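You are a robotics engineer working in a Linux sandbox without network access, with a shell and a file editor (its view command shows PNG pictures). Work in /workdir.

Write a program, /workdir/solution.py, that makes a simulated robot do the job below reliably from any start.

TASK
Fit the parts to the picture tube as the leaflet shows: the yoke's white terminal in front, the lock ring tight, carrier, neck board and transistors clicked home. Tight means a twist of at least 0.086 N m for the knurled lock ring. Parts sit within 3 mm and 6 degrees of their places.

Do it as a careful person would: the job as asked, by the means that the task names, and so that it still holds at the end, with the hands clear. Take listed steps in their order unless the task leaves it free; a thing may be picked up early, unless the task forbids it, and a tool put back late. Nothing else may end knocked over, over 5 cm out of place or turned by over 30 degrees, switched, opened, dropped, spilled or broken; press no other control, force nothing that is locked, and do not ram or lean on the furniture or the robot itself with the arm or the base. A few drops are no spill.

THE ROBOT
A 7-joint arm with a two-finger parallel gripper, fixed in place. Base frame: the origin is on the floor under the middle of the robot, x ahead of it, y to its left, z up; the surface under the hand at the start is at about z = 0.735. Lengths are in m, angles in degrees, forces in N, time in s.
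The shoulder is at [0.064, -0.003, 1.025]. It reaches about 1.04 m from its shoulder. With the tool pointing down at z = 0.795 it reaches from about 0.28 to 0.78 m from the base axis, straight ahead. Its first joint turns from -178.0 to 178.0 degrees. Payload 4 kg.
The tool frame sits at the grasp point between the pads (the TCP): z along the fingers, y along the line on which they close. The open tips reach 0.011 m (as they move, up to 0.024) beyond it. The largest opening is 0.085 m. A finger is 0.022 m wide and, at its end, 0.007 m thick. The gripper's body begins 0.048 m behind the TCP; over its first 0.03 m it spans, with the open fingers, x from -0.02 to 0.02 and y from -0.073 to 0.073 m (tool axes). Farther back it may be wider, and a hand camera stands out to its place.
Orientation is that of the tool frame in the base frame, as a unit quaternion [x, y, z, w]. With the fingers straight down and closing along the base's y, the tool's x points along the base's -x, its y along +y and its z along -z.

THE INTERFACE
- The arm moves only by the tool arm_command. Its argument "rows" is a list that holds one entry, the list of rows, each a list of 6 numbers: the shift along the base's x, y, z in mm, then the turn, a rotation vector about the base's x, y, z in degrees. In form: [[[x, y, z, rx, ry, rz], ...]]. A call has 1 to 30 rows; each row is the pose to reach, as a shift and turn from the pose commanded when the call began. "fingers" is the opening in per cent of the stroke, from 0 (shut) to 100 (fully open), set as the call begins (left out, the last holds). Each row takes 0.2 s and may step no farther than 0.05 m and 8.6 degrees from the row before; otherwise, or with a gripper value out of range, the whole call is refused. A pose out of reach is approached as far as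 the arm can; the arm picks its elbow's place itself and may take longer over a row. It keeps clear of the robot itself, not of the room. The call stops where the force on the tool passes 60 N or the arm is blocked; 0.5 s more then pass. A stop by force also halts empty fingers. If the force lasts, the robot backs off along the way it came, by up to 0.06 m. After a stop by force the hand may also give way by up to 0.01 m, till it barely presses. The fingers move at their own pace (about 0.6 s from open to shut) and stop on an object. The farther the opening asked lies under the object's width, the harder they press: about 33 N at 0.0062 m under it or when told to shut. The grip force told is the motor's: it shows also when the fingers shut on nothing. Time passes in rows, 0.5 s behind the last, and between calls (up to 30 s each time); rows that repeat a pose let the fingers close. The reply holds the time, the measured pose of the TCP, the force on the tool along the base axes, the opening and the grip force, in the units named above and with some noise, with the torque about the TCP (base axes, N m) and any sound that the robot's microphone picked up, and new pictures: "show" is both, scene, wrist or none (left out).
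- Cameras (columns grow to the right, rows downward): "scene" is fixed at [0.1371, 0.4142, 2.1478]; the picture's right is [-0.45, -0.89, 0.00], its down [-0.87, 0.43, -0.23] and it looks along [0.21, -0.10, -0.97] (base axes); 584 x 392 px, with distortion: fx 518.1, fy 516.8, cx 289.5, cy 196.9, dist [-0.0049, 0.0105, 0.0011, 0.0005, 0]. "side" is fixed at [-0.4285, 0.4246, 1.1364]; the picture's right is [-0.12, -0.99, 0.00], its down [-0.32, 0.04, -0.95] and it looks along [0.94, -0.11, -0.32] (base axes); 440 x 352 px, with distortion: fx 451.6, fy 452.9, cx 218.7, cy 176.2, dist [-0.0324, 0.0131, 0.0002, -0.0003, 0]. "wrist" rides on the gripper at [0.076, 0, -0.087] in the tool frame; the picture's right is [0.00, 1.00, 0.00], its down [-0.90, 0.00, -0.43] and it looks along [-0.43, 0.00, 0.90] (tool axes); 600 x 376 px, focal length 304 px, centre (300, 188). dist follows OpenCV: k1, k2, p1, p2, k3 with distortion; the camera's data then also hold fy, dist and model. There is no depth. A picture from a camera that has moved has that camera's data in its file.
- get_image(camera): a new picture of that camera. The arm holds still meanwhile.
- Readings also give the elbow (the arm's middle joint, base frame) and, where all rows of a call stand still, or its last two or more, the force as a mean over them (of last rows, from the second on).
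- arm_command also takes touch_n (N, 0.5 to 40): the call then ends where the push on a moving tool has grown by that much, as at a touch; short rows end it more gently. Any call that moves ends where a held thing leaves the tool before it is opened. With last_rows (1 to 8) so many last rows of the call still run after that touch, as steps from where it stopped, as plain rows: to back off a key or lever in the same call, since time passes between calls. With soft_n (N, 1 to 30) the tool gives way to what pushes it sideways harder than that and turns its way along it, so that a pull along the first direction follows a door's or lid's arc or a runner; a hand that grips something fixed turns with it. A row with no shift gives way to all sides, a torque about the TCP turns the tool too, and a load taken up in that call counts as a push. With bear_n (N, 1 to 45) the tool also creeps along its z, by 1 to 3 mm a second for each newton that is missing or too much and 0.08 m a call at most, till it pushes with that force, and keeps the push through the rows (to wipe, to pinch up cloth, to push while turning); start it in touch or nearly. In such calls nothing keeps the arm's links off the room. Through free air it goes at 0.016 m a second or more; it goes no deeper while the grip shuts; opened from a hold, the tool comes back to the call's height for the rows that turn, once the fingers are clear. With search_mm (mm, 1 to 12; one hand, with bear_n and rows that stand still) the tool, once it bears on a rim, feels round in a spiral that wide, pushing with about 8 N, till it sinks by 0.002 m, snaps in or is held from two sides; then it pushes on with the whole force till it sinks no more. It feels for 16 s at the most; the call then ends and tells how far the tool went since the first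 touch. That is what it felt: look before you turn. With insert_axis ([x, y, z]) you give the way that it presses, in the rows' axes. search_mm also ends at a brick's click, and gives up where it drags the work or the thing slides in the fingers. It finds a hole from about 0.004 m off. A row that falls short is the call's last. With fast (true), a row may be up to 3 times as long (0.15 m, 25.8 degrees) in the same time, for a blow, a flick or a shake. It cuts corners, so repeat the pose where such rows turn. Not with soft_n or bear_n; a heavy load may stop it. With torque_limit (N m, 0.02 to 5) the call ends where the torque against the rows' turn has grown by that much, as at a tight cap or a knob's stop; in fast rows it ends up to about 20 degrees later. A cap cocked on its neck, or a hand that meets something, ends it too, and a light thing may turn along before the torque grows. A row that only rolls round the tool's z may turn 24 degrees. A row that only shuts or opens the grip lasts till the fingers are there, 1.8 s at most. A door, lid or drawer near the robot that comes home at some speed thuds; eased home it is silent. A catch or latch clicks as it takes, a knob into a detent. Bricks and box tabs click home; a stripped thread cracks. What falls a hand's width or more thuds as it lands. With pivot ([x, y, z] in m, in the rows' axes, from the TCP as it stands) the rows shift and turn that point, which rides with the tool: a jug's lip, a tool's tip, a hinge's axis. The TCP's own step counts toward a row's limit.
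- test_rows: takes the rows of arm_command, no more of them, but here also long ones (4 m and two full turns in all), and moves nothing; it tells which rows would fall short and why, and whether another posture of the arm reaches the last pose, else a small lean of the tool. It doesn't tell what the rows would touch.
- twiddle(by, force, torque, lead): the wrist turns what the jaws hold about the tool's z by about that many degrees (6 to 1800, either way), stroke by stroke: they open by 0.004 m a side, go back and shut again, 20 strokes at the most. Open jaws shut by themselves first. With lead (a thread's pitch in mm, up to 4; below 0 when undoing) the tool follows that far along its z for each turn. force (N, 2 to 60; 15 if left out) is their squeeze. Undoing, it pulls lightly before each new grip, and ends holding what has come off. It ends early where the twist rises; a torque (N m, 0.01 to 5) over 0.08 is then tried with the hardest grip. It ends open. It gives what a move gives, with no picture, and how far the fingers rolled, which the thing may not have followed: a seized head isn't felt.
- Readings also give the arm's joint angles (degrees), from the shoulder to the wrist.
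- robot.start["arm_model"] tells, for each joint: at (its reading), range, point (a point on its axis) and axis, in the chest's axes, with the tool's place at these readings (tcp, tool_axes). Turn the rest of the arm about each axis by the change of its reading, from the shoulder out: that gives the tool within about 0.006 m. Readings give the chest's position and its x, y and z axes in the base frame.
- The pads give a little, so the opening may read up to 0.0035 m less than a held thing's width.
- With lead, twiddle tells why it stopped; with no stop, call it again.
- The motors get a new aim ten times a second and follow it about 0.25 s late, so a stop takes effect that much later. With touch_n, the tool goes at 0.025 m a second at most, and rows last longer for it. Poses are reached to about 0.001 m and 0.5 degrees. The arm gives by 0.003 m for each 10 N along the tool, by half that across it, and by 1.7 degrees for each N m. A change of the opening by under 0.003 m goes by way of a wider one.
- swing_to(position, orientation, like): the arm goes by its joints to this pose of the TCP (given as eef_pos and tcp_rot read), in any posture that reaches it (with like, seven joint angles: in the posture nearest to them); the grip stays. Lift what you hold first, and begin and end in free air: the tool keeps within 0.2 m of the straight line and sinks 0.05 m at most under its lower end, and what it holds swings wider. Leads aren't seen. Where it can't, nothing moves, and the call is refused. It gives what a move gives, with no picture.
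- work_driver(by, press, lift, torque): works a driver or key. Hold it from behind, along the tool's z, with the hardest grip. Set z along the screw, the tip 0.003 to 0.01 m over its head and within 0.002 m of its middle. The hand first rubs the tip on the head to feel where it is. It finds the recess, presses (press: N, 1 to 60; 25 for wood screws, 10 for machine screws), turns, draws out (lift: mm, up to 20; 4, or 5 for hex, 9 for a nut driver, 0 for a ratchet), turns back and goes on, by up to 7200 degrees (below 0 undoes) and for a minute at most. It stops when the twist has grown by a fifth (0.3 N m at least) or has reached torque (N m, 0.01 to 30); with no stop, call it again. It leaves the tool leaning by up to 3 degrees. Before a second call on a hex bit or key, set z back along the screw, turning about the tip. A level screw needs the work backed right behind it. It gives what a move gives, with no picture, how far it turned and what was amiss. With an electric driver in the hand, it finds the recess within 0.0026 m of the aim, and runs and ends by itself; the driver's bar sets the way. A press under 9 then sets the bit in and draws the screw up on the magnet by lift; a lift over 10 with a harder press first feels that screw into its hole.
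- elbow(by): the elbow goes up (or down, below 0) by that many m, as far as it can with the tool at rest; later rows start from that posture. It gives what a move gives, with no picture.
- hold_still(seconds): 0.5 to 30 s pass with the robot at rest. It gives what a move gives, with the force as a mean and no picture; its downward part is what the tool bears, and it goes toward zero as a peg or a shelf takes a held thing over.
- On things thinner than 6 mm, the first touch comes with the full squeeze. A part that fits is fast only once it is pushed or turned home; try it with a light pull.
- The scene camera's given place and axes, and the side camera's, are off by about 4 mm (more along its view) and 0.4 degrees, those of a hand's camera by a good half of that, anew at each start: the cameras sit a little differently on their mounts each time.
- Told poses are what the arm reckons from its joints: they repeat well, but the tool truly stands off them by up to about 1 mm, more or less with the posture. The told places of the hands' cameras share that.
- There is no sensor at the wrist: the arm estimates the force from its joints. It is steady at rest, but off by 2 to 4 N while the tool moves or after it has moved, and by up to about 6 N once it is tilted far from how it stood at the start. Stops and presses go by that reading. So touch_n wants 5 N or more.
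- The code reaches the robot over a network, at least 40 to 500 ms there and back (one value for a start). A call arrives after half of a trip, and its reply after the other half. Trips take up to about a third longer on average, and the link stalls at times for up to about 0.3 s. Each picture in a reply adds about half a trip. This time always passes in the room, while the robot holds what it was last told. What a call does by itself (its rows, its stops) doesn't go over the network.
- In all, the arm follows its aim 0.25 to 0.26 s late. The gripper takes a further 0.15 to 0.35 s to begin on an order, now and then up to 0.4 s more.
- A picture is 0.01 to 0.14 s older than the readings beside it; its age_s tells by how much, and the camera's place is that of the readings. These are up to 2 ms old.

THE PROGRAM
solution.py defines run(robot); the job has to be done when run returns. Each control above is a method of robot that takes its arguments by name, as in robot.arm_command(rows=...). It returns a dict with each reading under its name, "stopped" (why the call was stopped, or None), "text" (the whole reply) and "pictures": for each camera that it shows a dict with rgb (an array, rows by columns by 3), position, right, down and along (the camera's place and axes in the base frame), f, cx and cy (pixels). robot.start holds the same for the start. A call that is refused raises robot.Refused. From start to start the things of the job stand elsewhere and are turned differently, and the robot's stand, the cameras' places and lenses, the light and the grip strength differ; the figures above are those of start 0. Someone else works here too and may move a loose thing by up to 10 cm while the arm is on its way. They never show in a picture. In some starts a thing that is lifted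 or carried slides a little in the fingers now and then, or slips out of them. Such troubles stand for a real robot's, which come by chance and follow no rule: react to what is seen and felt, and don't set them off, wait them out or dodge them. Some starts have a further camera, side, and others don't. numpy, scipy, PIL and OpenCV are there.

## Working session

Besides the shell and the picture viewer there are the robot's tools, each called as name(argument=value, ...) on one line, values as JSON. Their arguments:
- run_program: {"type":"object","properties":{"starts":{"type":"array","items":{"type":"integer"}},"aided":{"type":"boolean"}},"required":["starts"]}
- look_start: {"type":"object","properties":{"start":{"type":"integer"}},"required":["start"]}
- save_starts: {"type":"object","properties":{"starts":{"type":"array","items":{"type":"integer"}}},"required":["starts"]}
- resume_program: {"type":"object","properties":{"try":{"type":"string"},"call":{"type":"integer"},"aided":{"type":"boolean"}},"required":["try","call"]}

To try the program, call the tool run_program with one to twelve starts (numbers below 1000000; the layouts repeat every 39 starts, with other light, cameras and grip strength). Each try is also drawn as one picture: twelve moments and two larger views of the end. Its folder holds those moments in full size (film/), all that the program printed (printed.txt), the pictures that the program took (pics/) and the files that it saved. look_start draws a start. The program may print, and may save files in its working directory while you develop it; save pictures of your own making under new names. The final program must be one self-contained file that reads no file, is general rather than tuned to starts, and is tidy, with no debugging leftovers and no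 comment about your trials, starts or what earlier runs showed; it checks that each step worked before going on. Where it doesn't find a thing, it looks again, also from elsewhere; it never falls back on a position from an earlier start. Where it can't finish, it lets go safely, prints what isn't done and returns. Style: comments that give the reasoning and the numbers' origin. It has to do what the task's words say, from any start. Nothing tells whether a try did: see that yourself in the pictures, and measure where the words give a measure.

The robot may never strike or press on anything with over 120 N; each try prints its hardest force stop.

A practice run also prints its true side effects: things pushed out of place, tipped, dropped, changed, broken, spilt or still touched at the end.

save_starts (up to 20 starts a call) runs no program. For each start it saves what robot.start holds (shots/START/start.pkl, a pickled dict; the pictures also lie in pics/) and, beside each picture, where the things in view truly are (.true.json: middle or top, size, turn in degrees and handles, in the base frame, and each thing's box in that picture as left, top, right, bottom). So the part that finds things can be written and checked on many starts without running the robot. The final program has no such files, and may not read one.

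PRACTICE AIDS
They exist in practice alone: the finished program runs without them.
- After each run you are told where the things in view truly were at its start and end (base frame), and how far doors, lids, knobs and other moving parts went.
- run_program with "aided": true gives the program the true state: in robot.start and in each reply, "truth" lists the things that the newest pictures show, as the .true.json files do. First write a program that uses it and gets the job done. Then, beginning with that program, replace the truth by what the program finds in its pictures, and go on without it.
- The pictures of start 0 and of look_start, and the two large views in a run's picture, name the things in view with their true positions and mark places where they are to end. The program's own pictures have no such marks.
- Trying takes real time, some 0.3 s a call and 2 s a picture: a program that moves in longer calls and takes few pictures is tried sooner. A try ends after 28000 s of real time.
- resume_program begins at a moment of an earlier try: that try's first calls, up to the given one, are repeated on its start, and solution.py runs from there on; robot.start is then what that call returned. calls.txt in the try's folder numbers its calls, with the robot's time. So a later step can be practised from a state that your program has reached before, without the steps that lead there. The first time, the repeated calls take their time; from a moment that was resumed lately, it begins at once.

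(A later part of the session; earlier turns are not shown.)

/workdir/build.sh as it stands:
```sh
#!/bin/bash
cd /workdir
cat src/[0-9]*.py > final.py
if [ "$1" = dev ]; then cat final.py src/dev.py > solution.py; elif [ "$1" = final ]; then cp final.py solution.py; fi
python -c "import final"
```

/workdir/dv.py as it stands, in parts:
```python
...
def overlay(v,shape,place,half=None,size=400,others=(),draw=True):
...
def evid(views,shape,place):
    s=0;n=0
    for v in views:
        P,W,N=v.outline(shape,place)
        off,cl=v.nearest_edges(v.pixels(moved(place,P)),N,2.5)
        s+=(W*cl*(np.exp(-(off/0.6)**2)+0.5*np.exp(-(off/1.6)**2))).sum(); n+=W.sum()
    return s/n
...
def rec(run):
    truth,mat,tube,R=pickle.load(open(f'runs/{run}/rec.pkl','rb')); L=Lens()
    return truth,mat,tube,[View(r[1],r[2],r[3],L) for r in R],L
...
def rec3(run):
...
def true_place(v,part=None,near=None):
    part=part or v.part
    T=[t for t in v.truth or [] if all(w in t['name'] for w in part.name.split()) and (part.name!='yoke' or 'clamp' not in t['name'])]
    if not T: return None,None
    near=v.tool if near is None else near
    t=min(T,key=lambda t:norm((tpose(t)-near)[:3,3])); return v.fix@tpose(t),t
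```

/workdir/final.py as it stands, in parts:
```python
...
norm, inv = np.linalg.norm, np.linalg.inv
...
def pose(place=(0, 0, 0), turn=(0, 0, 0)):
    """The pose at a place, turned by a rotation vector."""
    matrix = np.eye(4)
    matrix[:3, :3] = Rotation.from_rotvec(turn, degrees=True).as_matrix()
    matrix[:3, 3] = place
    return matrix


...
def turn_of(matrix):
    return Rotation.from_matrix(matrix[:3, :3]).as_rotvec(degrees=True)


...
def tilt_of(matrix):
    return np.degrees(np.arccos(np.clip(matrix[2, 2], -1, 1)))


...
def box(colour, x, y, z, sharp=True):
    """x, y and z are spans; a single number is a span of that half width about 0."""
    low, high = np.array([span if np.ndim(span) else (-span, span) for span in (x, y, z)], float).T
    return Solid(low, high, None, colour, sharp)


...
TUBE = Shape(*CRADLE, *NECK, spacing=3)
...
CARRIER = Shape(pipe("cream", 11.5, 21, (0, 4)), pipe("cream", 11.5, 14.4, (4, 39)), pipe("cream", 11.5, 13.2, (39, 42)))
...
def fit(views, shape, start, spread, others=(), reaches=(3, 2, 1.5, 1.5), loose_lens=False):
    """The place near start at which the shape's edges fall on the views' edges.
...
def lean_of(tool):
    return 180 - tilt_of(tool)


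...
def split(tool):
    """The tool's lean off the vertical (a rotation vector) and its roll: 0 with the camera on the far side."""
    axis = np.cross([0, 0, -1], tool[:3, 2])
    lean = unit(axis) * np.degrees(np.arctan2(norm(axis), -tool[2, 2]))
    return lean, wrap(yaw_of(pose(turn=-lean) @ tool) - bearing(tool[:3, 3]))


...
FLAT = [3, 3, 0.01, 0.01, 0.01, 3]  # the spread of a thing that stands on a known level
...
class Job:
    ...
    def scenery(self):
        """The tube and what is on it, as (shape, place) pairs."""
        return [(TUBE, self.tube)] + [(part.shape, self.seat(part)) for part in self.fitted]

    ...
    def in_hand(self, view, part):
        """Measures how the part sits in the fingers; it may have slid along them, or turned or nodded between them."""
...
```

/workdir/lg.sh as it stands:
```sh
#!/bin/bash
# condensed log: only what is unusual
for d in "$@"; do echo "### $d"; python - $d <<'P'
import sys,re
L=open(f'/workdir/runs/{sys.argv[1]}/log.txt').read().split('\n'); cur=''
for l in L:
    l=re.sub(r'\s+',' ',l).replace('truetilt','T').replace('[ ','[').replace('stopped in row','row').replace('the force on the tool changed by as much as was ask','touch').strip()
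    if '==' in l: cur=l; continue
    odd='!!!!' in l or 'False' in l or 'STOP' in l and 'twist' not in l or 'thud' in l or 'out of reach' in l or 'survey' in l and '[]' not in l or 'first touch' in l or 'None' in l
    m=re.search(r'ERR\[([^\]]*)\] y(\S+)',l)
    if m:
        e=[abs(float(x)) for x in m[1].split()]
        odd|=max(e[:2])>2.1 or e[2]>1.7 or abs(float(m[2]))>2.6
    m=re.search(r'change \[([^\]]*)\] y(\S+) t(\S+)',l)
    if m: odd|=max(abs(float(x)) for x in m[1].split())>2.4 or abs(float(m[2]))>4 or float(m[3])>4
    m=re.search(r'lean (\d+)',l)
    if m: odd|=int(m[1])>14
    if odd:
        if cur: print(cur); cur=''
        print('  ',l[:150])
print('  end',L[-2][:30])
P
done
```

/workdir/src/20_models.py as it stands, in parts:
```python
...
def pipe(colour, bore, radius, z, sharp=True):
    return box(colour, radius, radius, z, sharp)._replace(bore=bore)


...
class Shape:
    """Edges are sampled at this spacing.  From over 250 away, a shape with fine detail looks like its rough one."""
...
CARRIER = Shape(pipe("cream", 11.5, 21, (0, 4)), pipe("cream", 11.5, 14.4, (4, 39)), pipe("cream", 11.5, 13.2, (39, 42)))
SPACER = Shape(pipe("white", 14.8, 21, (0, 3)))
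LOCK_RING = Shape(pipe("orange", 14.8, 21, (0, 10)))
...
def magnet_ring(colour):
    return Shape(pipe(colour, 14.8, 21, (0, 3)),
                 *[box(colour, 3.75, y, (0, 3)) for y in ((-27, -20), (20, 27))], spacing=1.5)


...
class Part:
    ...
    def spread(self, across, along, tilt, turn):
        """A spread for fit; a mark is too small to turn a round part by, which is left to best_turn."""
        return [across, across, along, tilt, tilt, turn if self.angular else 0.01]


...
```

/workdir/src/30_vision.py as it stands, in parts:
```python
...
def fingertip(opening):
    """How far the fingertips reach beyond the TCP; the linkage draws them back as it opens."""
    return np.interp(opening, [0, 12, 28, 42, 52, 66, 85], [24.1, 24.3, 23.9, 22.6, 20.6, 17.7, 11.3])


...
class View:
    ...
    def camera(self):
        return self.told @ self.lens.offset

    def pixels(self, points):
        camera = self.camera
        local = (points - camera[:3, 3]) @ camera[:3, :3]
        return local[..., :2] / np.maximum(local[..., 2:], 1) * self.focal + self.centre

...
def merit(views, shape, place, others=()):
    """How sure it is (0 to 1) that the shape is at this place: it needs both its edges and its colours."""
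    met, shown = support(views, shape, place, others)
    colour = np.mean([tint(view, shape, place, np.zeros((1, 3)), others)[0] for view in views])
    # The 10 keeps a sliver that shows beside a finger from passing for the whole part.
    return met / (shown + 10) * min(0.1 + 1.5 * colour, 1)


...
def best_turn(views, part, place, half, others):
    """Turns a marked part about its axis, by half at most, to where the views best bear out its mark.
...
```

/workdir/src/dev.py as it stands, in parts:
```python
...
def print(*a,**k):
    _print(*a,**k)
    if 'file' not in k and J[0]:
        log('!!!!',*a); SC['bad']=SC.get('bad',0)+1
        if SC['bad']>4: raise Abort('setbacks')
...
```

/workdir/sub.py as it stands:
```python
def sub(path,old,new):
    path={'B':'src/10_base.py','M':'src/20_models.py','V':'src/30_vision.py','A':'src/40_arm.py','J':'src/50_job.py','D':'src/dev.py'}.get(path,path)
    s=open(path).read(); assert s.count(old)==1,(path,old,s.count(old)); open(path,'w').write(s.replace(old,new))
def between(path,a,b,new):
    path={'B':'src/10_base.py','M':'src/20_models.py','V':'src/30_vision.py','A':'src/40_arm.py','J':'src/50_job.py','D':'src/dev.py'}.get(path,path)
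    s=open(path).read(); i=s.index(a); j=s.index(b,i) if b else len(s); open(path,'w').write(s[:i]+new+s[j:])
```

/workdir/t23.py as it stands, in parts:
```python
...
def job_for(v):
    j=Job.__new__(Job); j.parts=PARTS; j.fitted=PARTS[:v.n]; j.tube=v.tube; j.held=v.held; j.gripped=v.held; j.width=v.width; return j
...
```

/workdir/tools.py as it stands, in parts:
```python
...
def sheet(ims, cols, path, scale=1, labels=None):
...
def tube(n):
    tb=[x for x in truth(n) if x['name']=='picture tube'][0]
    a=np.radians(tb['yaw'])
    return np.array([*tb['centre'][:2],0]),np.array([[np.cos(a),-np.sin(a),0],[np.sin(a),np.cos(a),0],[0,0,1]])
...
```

resume_program(try="024_start49", call=224, aided=true)

```text
start 49: the program ran to its end; ended at 666 s after 0 calls; force stops 0; side effects: none; picture: runs/025_start49/film.png
truly, at the start (base frame, m): picture tube middle [0.507, -0.02, 0.848], turned -90.0 degrees; deflection yoke middle [0.427, -0.205, 0.769], turned -125.0 degrees; yoke clamp middle [0.393, -0.453, 0.75], turned 38.0 degrees; black magnet ring middle [0.542, 0.29, 0.765], turned -90.0 degrees; black magnet ring middle [0.452, 0.22, 0.765], turned -90.0 degrees; white spacer ring middle [0.452, 0.36, 0.765], turned -90.0 degrees; red magnet ring middle [0.542, 0.15, 0.765], turned -90.0 degrees; red magnet ring middle [0.452, 0.29, 0.765], turned -90.0 degrees; white spacer ring middle [0.542, 0.22, 0.765], turned -90.0 degrees; blue magnet ring middle [0.452, 0.15, 0.765], turned -90.0 degrees; blue magnet ring middle [0.542, 0.36, 0.765], turned -90.0 degrees; ring carrier middle [0.447, -0.288, 0.767], turned -90.0 degrees; knurled lock ring middle [0.565, -0.285, 0.751], turned 172.0 degrees; neck board middle [0.552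, -0.385, 0.757], turned -90.0 degrees; red gun transistor middle [0.475, -0.385, 0.765], turned -90.0 degrees; green gun transistor middle [0.399, -0.385, 0.765], turned -90.0 degrees
truly, at the end (base frame, m): picture tube middle [0.507, -0.02, 0.848], turned -90.0 degrees; deflection yoke middle [0.508, -0.02, 0.861], turned -90.0 degrees; yoke clamp middle [0.507, -0.023, 0.889], turned -90.0 degrees; black magnet ring middle [0.507, -0.02, 0.9], turned -90.0 degrees; black magnet ring middle [0.507, -0.02, 0.903], turned -90.0 degrees; white spacer ring middle [0.508, -0.02, 0.906], turned -90.0 degrees; red magnet ring middle [0.507, -0.02, 0.909], turned -91.0 degrees; red magnet ring middle [0.507, -0.02, 0.912], turned -90.0 degrees; white spacer ring middle [0.507, -0.02, 0.915], turned -90.0 degrees; blue magnet ring middle [0.508, -0.02, 0.921], turned -90.0 degrees; blue magnet ring middle [0.507, -0.02, 0.918], turned -91.0 degrees; ring carrier middle [0.507, -0.02, 0.915], turned 0.0 degrees; knurled lock ring middle [0.507, -0.02, 0.927], turned 162.0 degrees; neck board middle [0.552, -0.385, 0.757], turned -90.0 degrees; red gun transistor middle [0.475, -0.385, 0.765], turned -90.0 degrees; green gun transistor middle [0.399, -0.385, 0.765], turned -90.0 degrees
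[39.4, 29.9, 67.7, 86.7, -27.6, 81.7, -167.0] [0.5065, -0.02, 1.0306] [0.144, 0.99, -0.001, 0.002]
```

```bash
cd /workdir; ./lg.sh 024_start62 | cut -c1-140 | head -42; sed -n '/== neck/,/== red tr/p' runs/024_start75/log.txt | tr -s ' ' | cut -c1-140 | grep -v turn
```

```text
### 024_start62
276.0 == black magnet ring
   301.8 in_hand#27 True change [-2.6 -1.2 3.1] y0.9 t5.8 [0.36, 0.43] ERR[0.1 -3.3 -3. ] y0.6 T 0
   315.1 > STOP row 22: touch w 42.0 F [0.1, 0.4, 1.3] at [1.4 -0.4 948.6]
   318.1 in_hand#29 True change [2.7 -0.9 -6.2] y-3.4 t26.3 [0.26, 0.42] ERR[-0.8 -0.3 14.6] y-3.2 T 28
   328.0 in_hand#30 True change [-0.9 0.7 0.2] y0.0 t0.2 [0.52, 0.47] ERR[-0.6 -0.9 5.3] y0.2 T 7
   343.5 !!!! black magnet ring: it needs a new grip
   378.9 > STOP row 21: touch w 42.0 F [0.5, 2.9, 2.2] at [1.4 0.2 947.8]
   381.9 in_hand#34 True change [-1.2 0.4 0.1] y-0.3 t27.8 [0.2, 0.45] ERR[0.1 -1.9 10.5] y-0.5 T 25
442.0 == red magnet ring
   470.8 > STOP row 22: touch w 42.0 F [0.3, 0.8, 0.9] at [1.5 -0. 947.5]
   473.8 in_hand#43 True change [-1.8 0.1 1. ] y-0.3 t19.5 [0.22, 0.5] ERR[0.4 -2. 4.9] y-0.5 T 15
494.7 == red magnet ring
   531.8 > STOP row 22: touch w 42.0 F [0.1, 1.8, -0.9] at [0.8 0.4 947.2]
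   534.8 in_hand#51 True change [1.4 -0.3 -3.6] y-1.9 t27.2 [0.25, 0.4] ERR[-0.3 -0.8 14.3] y-2.0 T 27
   549.6 in_hand#52 True change [-1.2 2.9 0.2] y0.0 t0.8 [0.56, 0.55] ERR[-0.2 1.6 1.7] y-0.0 T 3
   565.1 !!!! red magnet ring: it needs a new grip
   611.8 > STOP row 22: touch w 42.0 F [-1.5, 2.2, 0.4] at [1.5 -0.8 947.2]
   614.8 in_hand#55 True change [-1.4 0.2 1.4] y0.4 t21.0 [0.25, 0.44] ERR[-0. -1.9 5.5] y-0.3 T 16
927.1 == neck board
   960.7 > STOP row 13: touch w 52.1 F [-2.9, 1.8, 1.6] at [0.8 -0.7 967.4]
1011.0 == green transistor
   1045.7 > STOP row 11: touch w 12.0 F [0.0, 0.6, 0.2] at [0.3 -6.6 990.5]
  end 1099.9 end; real 1214
 678.7 == neck board
 678.7 plan c13 w52 lean 10 roll -49 inpart [-3.6 -0. 26.2] y-0.0 t10.0 0.0s
 684.9 locate#60 1 10 [364.1 44.9 745.8] y0.0 t0.0 0.76 [0.76] ERR[-0.7 -0.4 -0.2] y0.0 truetilt 0
 684.9 plan c7 w52 lean 10 roll -49 inpart [-3.6 -0. 26.2] y0.0 t10.0 0.0s
 694.2 fetched w 52.1 J [ 9 72 11 29 -3 73 -51]
 696.5 > STOP row 9: the held thing left the tool; the commanded pose is w 0.0 F [0.5, 2.3, -0.1] at [ 329.2 44.2 1031.2]
 696.5 !!!! neck board: stopped in row 9: the held thing left the tool; the commanded pose is now the measured one
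 696.5 release at - F [0.5, 2.3, -0.1]
 714.5 stock: missing [] 15s
 714.5 plan c17 w52 lean 15 roll 126 inpart [-5.3 0. 26.7] y180.0 t15.0 0.0s
 736.7 locate#64 1 10 [370.4 41.5 746. ] y-5.7 t0.0 0.68 [0.68] ERR[-1.5 0.5 0. ] y0.3 truetilt 0
 736.7 plan c11 w52 lean 15 roll 126 inpart [-5.3 0. 26.7] y180.0 t15.0 0.0s
 751.7 fetched w 52.1 J [ 17 70 31 36 -17 68 127]
 756.2 in_hand#65 True change [-0.4 -1.5 0.5] y-0.0 t0.8 [0.56, 0.57] ERR[-0.7 -0. 1.4] y-0.2 truetilt 1
 756.2 track [-1.1 -0.9 -0. ] y-0.1 t0.0 [0.65]
 758.7 in_hand#66 True change [-0. -0.4 0.3] y-0.0 t0.7 [0.61, 0.61] ERR[-0.2 0.4 0.2] y-0.3 truetilt 1
 761.5 in_hand#67 True change [-0.1 0.2 0. ] y-0.0 t0.0 [0.61, 0.61] ERR[-0. 0.7 0.1] y-0.3 truetilt 0
 761.5 track [-1.7 0.7 -0. ] y0.0 t0.0 [0.74]
 770.5 > STOP row 11: the force on the tool changed by as much as was ask w 52.1 F [-2.6, 1.1, 0.6] at [ -6.8 0.9 977.9]
 775.4 > the tool went since the first touch: [0.0021, -0.0017, -0.0089]
 775.4 > heard: snap
 775.4 > STOP row 3: it sank and bears again, or is held from two sides; w 52.1 F [-2.6, -1.4, 0.4] at [ -4.2 1.3 968.9]
 775.4 release at [ 2.6 0. -0.1] y-0.2 t0.3 F [-2.6, -1.4, 0.4]
 783.7 track [ 2.4 0.8 -0. ] y0.1 t0.0 [0.78]
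 787.5 inspect#69 False [ 0.1 -0.7 0.2] y-0.2 t0.1 [0.73, 0.73] ERR[-0.3 -0. 0.2] y-0.2 truetilt 0
 787.5 !!!! neck board: it does not sit right
 793.7 swing J [25 22 -7 72 2 85 14]
 793.7 plan c6 w52 lean 0 roll -76 inpart [ 0. 0. 24.6] y0.0 t0.0 0.0s
 808.5 fetched w 52.1 J [ 37 33 11 76 -6 72 -71]
 809.6 in_hand#70 True change [-0.1 1.6 -0.4] y-0.5 t0.4 [0.66, 0.67] ERR[-0.4 -0.1 0.6] y-0.3 truetilt 0
 809.6 track [ 0.5 -0.7 0. ] y-0.1 t0.0 [0.85]
 817.6 in_hand#71 True change [ 0.1 0.1 -0.2] y-0.0 t0.2 [0.66, 0.67] ERR[-0.3 -0. 0.8] y-0.2 truetilt 0
 820.3 in_hand#72 True change [ 0.1 -0. -0.1] y0.0 t0.1 [0.67, 0.67] ERR[-0.3 -0. 0.8] y-0.2 truetilt 0
 823.1 in_hand#73 True change [ 0. 0. -0.] y0.0 t0.0 [0.67, 0.67] ERR[-0.2 -0. 0.8] y-0.2 truetilt 0
 831.4 in_hand#74 True change [ 0.1 -0.1 -0. ] y-0.1 t0.1 [0.67, 0.67] ERR[-0.2 0.2 0.7] y-0.1 truetilt 0
 834.0 in_hand#75 True change [-0.1 0.2 0. ] y0.0 t0.0 [0.66, 0.66] ERR[-0.2 0.1 0.7] y-0.1 truetilt 0
 836.7 in_hand#76 True change [-0. -0. -0.] y0.0 t0.0 [0.67, 0.67] ERR[-0.3 0.2 0.8] y-0.1 truetilt 0
 848.0 > heard: pop
 848.0 in_hand#77 False change [0. 0. 0.] y0.0 t0.0 [0.11, 0.22] ERR[ 0.3 0.2 -11.3] y0.3 truetilt 1
 855.3 in_hand#78 True change [-3.2 0.7 -4.7] y0.7 t4.3 [0.11, 0.3] ERR[-0.1 -2.2 -6.3] y0.9 truetilt 1
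 866.3 > STOP row 24: the force on the tool changed by as much as was ask w 51.7 F [-2.9, -1.4, 0.5] at [ 158.6 -155.3 766.9]
 866.3 release at [ 158.9 -158.9 -194.3] y52.0 t4.5 F [-2.9, -1.4, 0.5]
 869.9 set down None
 869.9 !!!! neck board: it needs a new grip
 884.5 stock: missing [] 15s
 884.5 plan c3 w52 lean 0 roll 1 inpart [ 0. 0. 24.6] y0.0 t0.0 0.0s
 904.4 locate#82 1 10 [ 158.5 -156.9 746.3] y52.3 t0.0 0.75 [0.75] ERR[0.2 0. 0.3] y0.4 truetilt 0
 904.4 plan c0 w52 lean 0 roll 1 inpart [ 0. 0. 24.6] y0.0 t0.0 0.0s
 916.2 fetched w 52.1 J [ 26 42 30 104 -30 42 28]
 922.4 in_hand#83 True change [ 0.9 1.6 -0.5] y0.0 t1.2 [0.69, 0.7] ERR[-0.8 0.3 0.6] y-0.1 truetilt 1
 929.5 > heard: snap
 929.5 release at [-0.8 0.4 0.6] y-0.0 t0.2 F [-3.2, 0.3, 7.7]
 937.9 track [-0.4 1.2 0. ] y-0.0 t0.0 [0.75]
 937.9 inspect#84 True [ 0.4 -1.2 -0. ] y0.0 t0.0 [0.73, 0.73] ERR[ 0.1 -0.1 -0. ] y-0.0 truetilt 0
 937.9 == red transistor
```

```bash
cd /workdir; sed -n '/== carrier/,/== white/p' runs/024_start62/log.txt | tr -s ' ' | cut -c1-125 | grep -vE "turn|plan|locate" | head -36; cat > t26.py <<'EOF'
from dv import *
import final
from t23 import job_for
V=rec3('024_start62'); print(V[5].lens.offset[:3,3],turn_of(V[5].lens.offset))
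ims=[]
for k in (27,28,33,42):
    v=V[k]; print(k,v.tag,(inv(V[5].tube)@v.tube)[:3,3], (inv(v.tube)@v.tool)[:3,3])
    j=job_for(v); j.gripped=v.gripped; j.in_hand(v,v.part); P=v.tool@j.held
    ims.append(overlay(v,v.part.shape,P,half=90,size=400,others=v.scenery))
    if len(ims)>2: continue
for k in (27,28):
    v=V[k]; ims.append(overlay(v,CARRIER,v.tube@pose((0,0,894)),half=70,size=400,others=[v.scenery[0],(v.part.shape,v.tool@v.held)]))
sheet(ims,3,'tmp/a.png')
EOF
python t26.py
```

```text
 194.6 == carrier
 213.8 fetched w 27.9 J [-45 42 -7 90 6 48 21]
 218.6 in_hand#20 True change [ 0.2 -1.9 0. ] y-0.0 t1.1 [0.43, 0.29] ERR[-0.5 0.1 0.3] y-0.1 truetilt 1
 231.2 > heard: snap
 231.2 release at [-0.5 -0.3 0.1] y89.9 t0.2 F [-1.6, 1.1, 7.3]
 237.1 track [-0.4 0.9 0. ] y-0.0 t0.0 [0.65]
 237.1 inspect#21 True [ 0.4 -0.9 -0. ] y0.0 t0.0 [0.38, 0.39] ERR[ 0.3 -0.1 0. ] y0.0 truetilt 0
 237.1 == black magnet ring
 255.2 fetched w 42.0 J [ 17 47 -16 84 16 51 -38]
 260.3 in_hand#23 True change [-0.1 -1.4 0.1] y-1.0 t0.3 [0.39, 0.43] ERR[ 0.2 -1. -0.4] y-0.0 truetilt 1
 260.3 track [ 0.3 -1.4 -0. ] y-0.0 t0.0 [0.72]
 270.2 in_hand#24 True change [-0.3 -0. -0. ] y0.0 t0.4 [0.45, 0.45] ERR[ 0.2 -1.3 -0.7] y-0.1 truetilt 1
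 270.2 release at [-0. 0.3 4.3] y179.9 t0.2 F [-0.3, 0.9, -1.3]
 276.0 inspect#25 True [0. 0. 0.] y0.0 t0.0 [0.43, 0.48] ERR[-0.8 -0.6 0. ] y-1.0 truetilt 0
 276.0 == black magnet ring
 296.9 fetched w 42.0 J [ 12 37 -17 108 17 38 -39]
 301.8 in_hand#27 True change [-2.6 -1.2 3.1] y0.9 t5.8 [0.36, 0.43] ERR[ 0.1 -3.3 -3. ] y0.6 truetilt 0
 303.9 in_hand#28 True change [ 0.6 -0. 0.1] y-0.0 t2.4 [0.41, 0.43] ERR[-0.2 -1.7 -0.1] y0.8 truetilt 6
 303.9 track [-0.2 0.9 0. ] y0.1 t0.0 [0.69]
 315.1 > STOP row 22: the force on the tool changed by as much as was ask w 42.0 F [0.1, 0.4, 1.3] at [ 1.4 -0.4 948.6]
 318.1 in_hand#29 True change [ 2.7 -0.9 -6.2] y-3.4 t26.3 [0.26, 0.42] ERR[-0.8 -0.3 14.6] y-3.2 truetilt 28
 328.0 in_hand#30 True change [-0.9 0.7 0.2] y0.0 t0.2 [0.52, 0.47] ERR[-0.6 -0.9 5.3] y0.2 truetilt 7
 339.7 release at [-239.4 -55.7 -133.3] y-179.9 t0.3 F [-1.5, 0.0, 2.0]
 343.5 set down [-239.4 -55.7 763.8] y-179.9 t0.3
 343.5 !!!! black magnet ring: it needs a new grip
 363.7 fetched w 42.0 J [ 10 38 -19 108 19 38 -41]
 368.7 in_hand#32 True change [-0.3 -1.4 0.1] y0.0 t0.2 [0.4, 0.43] ERR[-0. -1. -0.2] y-0.7 truetilt 0
 370.6 in_hand#33 True change [-0.4 0. 0.1] y0.0 t0.2 [0.4, 0.43] ERR[-0.2 -1.6 -0.3] y-0.8 truetilt 0
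 378.9 > STOP row 21: the force on the tool changed by as much as was ask w 42.0 F [0.5, 2.9, 2.2] at [ 1.4 0.2 947.8]
 381.9 in_hand#34 True change [-1.2 0.4 0.1] y-0.3 t27.8 [0.2, 0.45] ERR[ 0.1 -1.9 10.5] y-0.5 truetilt 25
 385.5 in_hand#35 True change [-0.1 0. -0.4] y0.0 t0.6 [0.48, 0.5] ERR[ 0.2 -0.6 0.2] y-0.2 truetilt 3
 385.5 track [ 0.7 -1.2 0. ] y-0.1 t0.0 [0.78]
 396.4 in_hand#36 True change [-0.3 -0.3 -0.3] y0.0 t0.1 [0.49, 0.52] ERR[ 0.7 -0.9 1.1] y-0.4 truetilt 3
 396.4 release at [ 0.1 -0. 6.1] y179.7 t0.3 F [0.8, -2.5, -0.1]
 403.8 track [-0.8 0.2 -0. ] y0.1 t0.0 [0.67]
 403.8 inspect#37 True [ 0.8 -0.2 0. ] y0.0 t0.0 [0.52, 0.57] ERR[ 0.6 -0.9 0. ] y0.1 truetilt 0
[-0.42 -0.08 -7.24] [-0.18  0.25 -0.17]
27 line_up [ 0.16 -0.57  0.  ] [  0.11  -0.04 982.  ]
28 line_up [ 0.16 -0.57  0.  ] [  1.61   0.66 986.  ]
33 line_up [-0.04  0.35  0.  ] [  1.11   0.54 982.  ]
42 line_up [0.03 0.82 0.  ] [  0.06   1.18 982.5 ]
```

View /workdir/tmp/a.png

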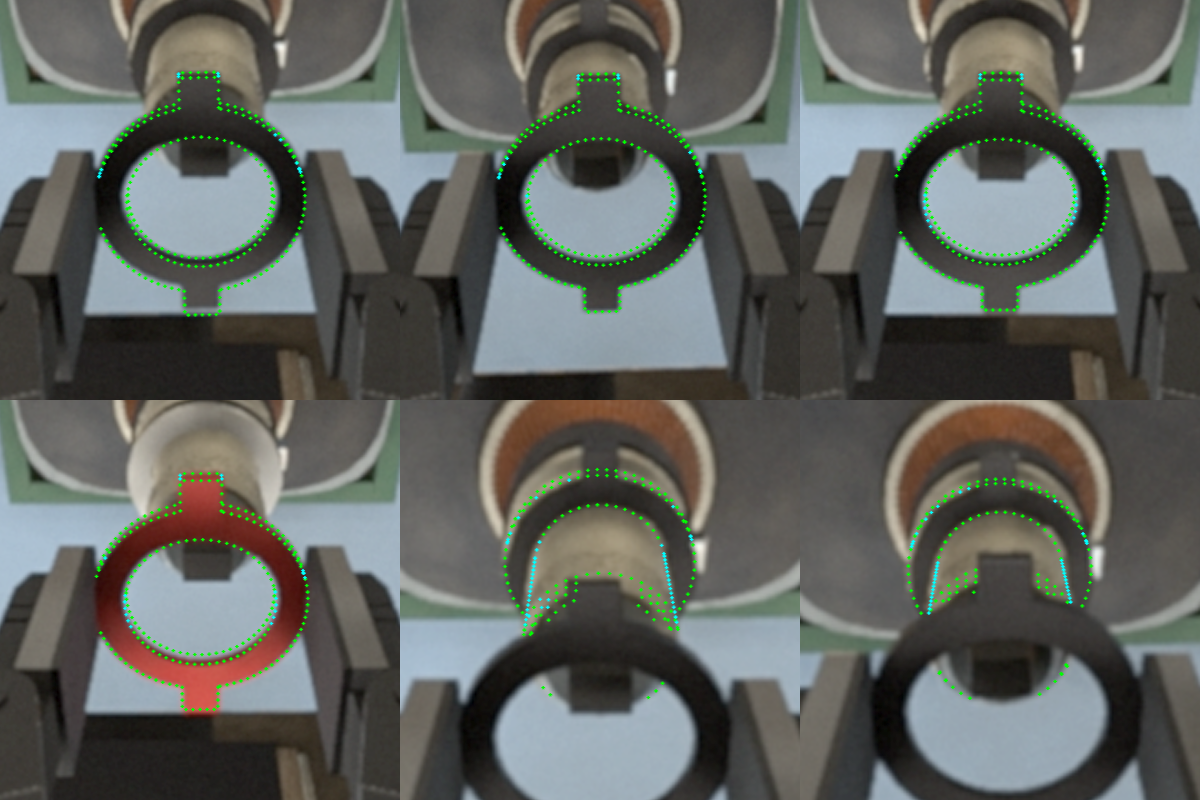

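```bash
cd /workdir; cat > t30.py <<'EOF'
from dv import *
import sys, os
runs=[r for r in sorted(os.listdir('runs')) if r[:3] in('018','019','024') and os.path.exists(f'runs/{r}/rec.pkl') and r not in('019_start43','018_start62','018_start74')]
def pads(w):
    h,t=w/2,fingertip(w)
    return Shape(*[box('black',11,y,(t-30,t)) for y in ((h,h+7),(-h-7,-h))],spacing=1.5)
for run in runs[int(sys.argv[1])::2]:
    V=rec3(run); X=[];E=[];T=[];O=[]
    for v in V[:5]:
        v.lens=V[5].lens; v.shows=lambda p,o=(),v=v:((v.pixels(p)>3)&(v.pixels(p)<[596,372])).all(-1)
        P=fit([v],pads(v.opening),v.tool,[2,2,.01,.01,.01,.01]); O.append((inv(v.tool)@P)[:2,3])
    for k,v in enumerate(V[:62]):
        if v.tag=='line_up' and 3<=v.n<=10 and lean_of(v.tool)<3 and abs(v.held[2,3]-19.1)<2 and tilt_of(v.tool@v.held)<4:
            ring=fit([v],v.part.shape,v.tool@v.held,v.part.spread(1,.3,1,2),v.scenery)
            t=fit([v],TUBE,V[5].tube,FLAT,v.scenery[1:]+[(v.part.shape,ring)]); T.append(((t-V[5].tube)[:3,3]@v.tool[:3,:3])[:2])
            P,_=true_place(v)
            if P is not None: E.append(((ring-P)[:3,3]@v.tool[:3,:3])[:2])
            v.shows=lambda p,o=(),v=v:(v.pixels(p)<[596,372]).all(-1)
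            P=fit([v],pads(v.opening),v.tool@pose((0,(inv(v.tool)@ring)[1,3],0)),[2,2,.01,.01,.01,.01]); X.append((inv(v.tool)@P)[0,3])
    if X: print(run[2:],'lens',V[5].lens.offset[:3,3].round(1),'open pads',np.median(O,0).round(1),'pad x %.1f'%np.median(X),'ring err',np.mean(E,0).round(1),'tube',np.mean(T,0).round(1),np.std(T,0).round(1),flush=True)
EOF
(python t30.py 0 > tmp/o0 2>&1 &  python t30.py 1 > tmp/o1 2>&1; wait); cat tmp/o0 tmp/o1 | tr -s ' '
```

```text
8_start43 lens [ 1.6 0.5 -6.8] open pads [-0.1 -0.1] pad x -2.0 ring err [-0.3 -0.7] tube [-0.3 0. ] [0.1 0.2]
8_start55 lens [ 1.2 -0.5 0.8] open pads [-0.1 -0.3] pad x -1.1 ring err [-0.9 -0.2] tube [0.4 0. ] [0.3 0.1]
8_start72 lens [-1.1 -3.8 -0.3] open pads [ 0.6 -0.7] pad x -1.7 ring err [0. 0.3] tube [0.3 0.1] [0.3 0.1]
8_start75 lens [-0.8 2.7 0.7] open pads [-0.2 -0.1] pad x 0.6 ring err [-0.3 -0. ] tube [ 0.2 -0. ] [0.1 0.1]
9_start69 lens [-1.2 -0.6 -2.7] open pads [-0.2 -0.3] pad x -1.1 ring err [-0.8 -0. ] tube [ 0.3 -0.1] [0.1 0.1]
4_start45 lens [ 2.6 -0.3 2.7] open pads [ 0.5 -0. ] pad x -0.2 ring err [ 0.2 -0.5] tube [0.2 0.1] [0.1 0.1]
4_start58 lens [-0.7 1. -3.3] open pads [ 0.4 -0.1] pad x -1.6 ring err [-0.6 0. ] tube [-0. -0.1] [0.5 0.1]
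4_start67 lens [ 0.6 -0.1 -0.3] open pads [0.9 0.5] pad x -2.1 ring err [-0.3 0.2] tube [0.1 0. ] [0.4 0.1]
4_start75 lens [-0.8 2.7 0.5] open pads [ 0.3 -0.1] pad x -0.1 ring err [-0.5 -0.1] tube [ 0.2 -0.1] [0.2 0.2]
8_start58 lens [-0.5 0.9 -3.4] open pads [-0.5 -0.4] pad x -1.4 ring err [-1. 0.2] tube [ 0.1 -0.1] [0.4 0.2]
8_start69 lens [-1.3 -0.5 -2.7] open pads [ 0. -0.3] pad x -0.8 ring err [-1. -0.] tube [0.3 0. ] [0.1 0.1]
8_start73 lens [ 0.5 1.4 -0.4] open pads [ 0.3 -0.5] pad x -1.8 ring err [-0.2 0. ] tube [0.2 0. ] [0.5 0.1]
8_start77 lens [ 1.9 2.2 -0.4] open pads [ 0.7 -0. ] pad x 0.1 ring err [0.2 0.6] tube [0.1 0. ] [0.1 0.1]
4_start43 lens [ 1.4 0.7 -6.8] open pads [-0.2 -0.1] pad x -2.1 ring err [-0.5 -0.7] tube [0.1 0. ] [0.5 0.1]
4_start49 lens [ 0.7 2.5 -3.4] open pads [-0.3 -0.1] pad x 0.6 ring err [-0.5 0.1] tube [ 0.2 -0. ] [0.4 0.1]
4_start62 lens [-0.4 -0.1 -7.2] open pads [-0.8 -0.5] pad x -1.1 ring err [-0.8 0. ] tube [ 0.2 -0. ] [0.7 0.2]
4_start74 lens [-1.7 2.5 -6.6] open pads [0.2 0.3] pad x -1.8 ring err [-0.8 -0.1] tube [0.1 0. ] [0.4 0.2]
```

```bash
cd /workdir; cat > t31.py <<'EOF'
from dv import *
import sys, os
runs=['018_start55','018_start72','018_start75','019_start69','024_start45','024_start58','024_start67','018_start73','018_start77','024_start49','024_start62','024_start74']
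def make(c,bore,out,top,tw,tl):
    if c=='white': return Shape(pipe(c,bore,out,(0,top)))
    return Shape(pipe(c,bore,out,(0,top)),*[box(c,tw,y,(0,top)) for y in ((-tl,-20),(20,tl))],spacing=1.5)
D=[]
for run in runs:
    seen=set()
    for v in rec3(run)[:62]:
        if v.tag=='line_up' and v.n in(3,5,6,9) and v.n not in seen and lean_of(v.tool)<3 and abs(v.held[2,3]-19.1)<2 and tilt_of(v.tool@v.held)<4:
            seen.add(v.n); c=v.part.name.split()[0]
            P=fit([v],v.part.shape,v.tool@v.held,v.part.spread(1,.3,1,2),v.scenery)
            if v.part.marked: P=best_turn([v],v.part,P,30,v.scenery)[0]
            D.append((v,c,P))
def score(prm):
    S={c:make(c,**prm) for c in('white','black','red','blue')}; e=[];m=[];E=[];Z=[]
    for v,c,P in D:
        Q=fit([v],S[c],P,[1,1,.3,1,1,.01],v.scenery,(2,1.5)); e.append(evid([v],S[c],Q)); m.append(merit([v],S[c],Q,v.scenery))
        T,_=true_place(v)
        if T is not None: E.append((Q-T)[:3,3]@v.tool[:3,:3])
    return np.mean(e),np.mean(m),np.mean(E,0)
prm=dict(bore=14.8,out=21,top=3,tw=3.75,tl=27)
print(len(D),score(prm))
for k,vals in [('bore',(14.6,15,15.2,15.4,15.6)),('out',(20.6,20.8,21.2)),('top',(2.4,2.7,3.3)),('tw',(3.5,4)),('tl',(26.5,27.5))]:
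    R={x:score({**prm,k:x}) for x in (prm[k],*vals)}; prm[k]=max(R,key=lambda x:R[x][0]); print(k,{x:round(float(r[0]),3) for x,r in R.items()})
print(prm,score(prm))
EOF
python t31.py
```

```text
43 (np.float64(0.9046896769087961), np.float64(0.5426107649775056), array([-0.49,  0.08,  0.17]))
bore {14.8: 0.905, 14.6: 0.815, 15: 0.963, 15.2: 0.954, 15.4: 0.899, 15.6: 0.828}
out {21: 0.963, 20.6: 0.909, 20.8: 0.978, 21.2: 0.874}
top {3: 0.978, 2.4: 0.961, 2.7: 0.989, 3.3: 0.941}
tw {3.75: 0.989, 3.5: 0.969, 4: 1.0}
tl {27: 1.0, 26.5: 0.971, 27.5: 0.967}
{'bore': 15, 'out': 20.8, 'top': 2.7, 'tw': 4, 'tl': 27} (np.float64(0.9997621908818638), np.float64(0.6152078965791223), array([-0.45,  0.06, -0.07]))
```

```bash
cd /workdir; cat > tmp/e.py <<'EOF'
from sub import *
sub('M','SPACER = Shape(pipe("white", 14.8, 21, (0, 3)))','SPACER = Shape(pipe("white", 15, 20.9, (0, 3)))')
sub('M','''    return Shape(pipe(colour, 14.8, 21, (0, 3)),
                 *[box(colour, 3.75, y''','''    return Shape(pipe(colour, 15, 20.8, (0, 3)),
                 *[box(colour, 3.9, y''')
EOF
PYTHONPATH=. python tmp/e.py; ./build.sh; cat > t30.py <<'EOF'
from dv import *
import sys, os
runs=[r for r in sorted(os.listdir('runs')) if r[:3] in('017','018','019','024') and os.path.exists(f'runs/{r}/rec.pkl') and r not in('019_start43','018_start62','018_start74','018_start43','018_start58','018_start69','018_start75')]
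for run in runs[int(sys.argv[1])::2]:
    V=rec3(run); Z=[];E=[];N=[]
    for k,v in enumerate(V[:62]):
        if v.tag=='line_up' and 3<=v.n<=10 and lean_of(v.tool)<3 and abs(v.held[2,3]-19.1)<2 and tilt_of(v.tool@v.held)<4:
            P,_=true_place(v)
            if P is None: continue
            ring=fit([v],v.part.shape,v.tool@v.held,v.part.spread(1,.3,1,2),v.scenery)
            free=fit([v],v.part.shape,ring,v.part.spread(5,8,1,2),v.scenery,(2,2,1.5,1.5,1.5))
            E.append((ring-P)[:3,3]@v.tool[:3,:3]); Z.append((free-P)[:3,3]@v.camera[:3,:3])
    if Z: print(run[1:],'lens',V[5].lens.offset[:3,3].round(1),turn_of(V[5].lens.offset).round(2),'ring err',np.mean(E,0).round(1),'free (cam axes)',np.median(Z,0).round(1),flush=True)
EOF
(python t30.py 0 > tmp/o0 2>&1 &  python t30.py 1 > tmp/o1 2>&1; wait); cat tmp/o0 tmp/o1 | tr -s ' '
```

```text
17_start25 lens [-2.1 1.9 0.9] [ 0.1 0.02 -0.22] ring err [-0.4 -0.3 0.6] free (cam axes) [-0.2 0. -0.1]
18_start73 lens [ 0.5 1.4 -0.4] [-0.1 -0.07 0.14] ring err [-0.1 0. 0. ] free (cam axes) [ 0.1 0.2 -0.7]
19_start69 lens [-1.2 -0.6 -2.7] [-0.15 -0.27 0.11] ring err [-0.7 -0. 0. ] free (cam axes) [ 0. 0.6 -0. ]
24_start45 lens [ 2.6 -0.3 2.7] [-0.01 0.31 -0.29] ring err [ 0.3 -0.5 0. ] free (cam axes) [-0.5 -0.3 -0.3]
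24_start58 lens [-0.7 1. -3.3] [ 0.04 0.29 -0.22] ring err [-0.5 -0. -2. ] free (cam axes) [-0. 0.7 0. ]
24_start67 lens [ 0.6 -0.1 -0.3] [ 0.07 -0.14 0.05] ring err [-0.1 0.1 -0.7] free (cam axes) [ 0.3 0.1 -0.5]
24_start75 lens [-0.8 2.7 0.5] [-0.03 0.07 -0.33] ring err [-0.3 -0.1 0.3] free (cam axes) [-0. 0.2 -0.5]
17_start10 lens [ 0.1 0.6 -0.2] [ 0.17 0.14 -0.06] ring err [-0.3 -0.1 0.4] free (cam axes) [-0.3 0.1 -0.4]
17_start27 lens [-1.1 -1.3 0.1] [-0.05 -0.12 -0.29] ring err [-0.4 -0.2 0.1] free (cam axes) [-0.2 0.3 -0.1]
18_start55 lens [ 1.2 -0.5 0.8] [-0.07 -0.19 0.09] ring err [-0.8 -0.2 -0. ] free (cam axes) [-0.5 0.5 0.1]
18_start72 lens [-1.1 -3.8 -0.3] [ 0.18 -0.11 0. ] ring err [0.1 0.3 0.1] free (cam axes) [ 0.2 -0.2 -0.4]
18_start77 lens [ 1.9 2.2 -0.4] [-0.17 0.01 -0.02] ring err [0.3 0.6 0.2] free (cam axes) [ 0.5 -0.2 -0.3]
24_start43 lens [ 1.4 0.7 -6.8] [ 0. -0.25 -0.25] ring err [-0.4 -0.8 -0.8] free (cam axes) [-0.8 0.2 0.3]
24_start49 lens [ 0.7 2.5 -3.4] [-0.19 -0.12 -0.47] ring err [-0.3 0.1 -1.2] free (cam axes) [ 0.1 0.5 -0.4]
24_start62 lens [-0.4 -0.1 -7.2] [-0.18 0.25 -0.17] ring err [-0.7 0. -1.9] free (cam axes) [ 0. 1.1 -0.2]
24_start74 lens [-1.7 2.5 -6.6] [ 0.2 0.14 -0.33] ring err [-0.8 -0.1 -0. ] free (cam axes) [-0. 0.7 -0.2]
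```

```bash
cd /workdir; ls; ls src; wc -l src/*; cat build.sh; cat sub.py
```

```text
build.sh
cal1.py
dv.py
e1.py
e2.py
e3.py
e4.py
e5.py
e6.py
e7.py
explib.py
final.py
fitlib.py
lg.sh
m2.py
pics
probe.py
runs
shots
solution.py
src
start0
sub.py
t1.py
t10.py
t11.py
t12.py
t13.py
t14.py
t15.py
t16.py
t17.py
t18.py
t19.py
t2.py
t20.py
t21.py
t22.py
t23.py
t24.py
t25.py
t26.py
t27.py
t28.py
t29.py
t3.py
t30.py
t31.py
t4.py
t5.py
t6.py
t7.py
t8.py
t9.py
tmp
tools.py
v1.py
10_base.py
20_models.py
30_vision.py
40_arm.py
50_job.py
dev.py
   75 src/10_base.py
  238 src/20_models.py
  430 src/30_vision.py
  196 src/40_arm.py
  567 src/50_job.py
  114 src/dev.py
 1620 total
#!/bin/bash
cd /workdir
cat src/[0-9]*.py > final.py
if [ "$1" = dev ]; then cat final.py src/dev.py > solution.py; elif [ "$1" = final ]; then cp final.py solution.py; fi
python -c "import final"
def sub(path,old,new):
    path={'B':'src/10_base.py','M':'src/20_models.py','V':'src/30_vision.py','A':'src/40_arm.py','J':'src/50_job.py','D':'src/dev.py'}.get(path,path)
    s=open(path).read(); assert s.count(old)==1,(path,old,s.count(old)); open(path,'w').write(s.replace(old,new))
def between(path,a,b,new):
    path={'B':'src/10_base.py','M':'src/20_models.py','V':'src/30_vision.py','A':'src/40_arm.py','J':'src/50_job.py','D':'src/dev.py'}.get(path,path)
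    s=open(path).read(); i=s.index(a); j=s.index(b,i) if b else len(s); open(path,'w').write(s[:i]+new+s[j:])
```

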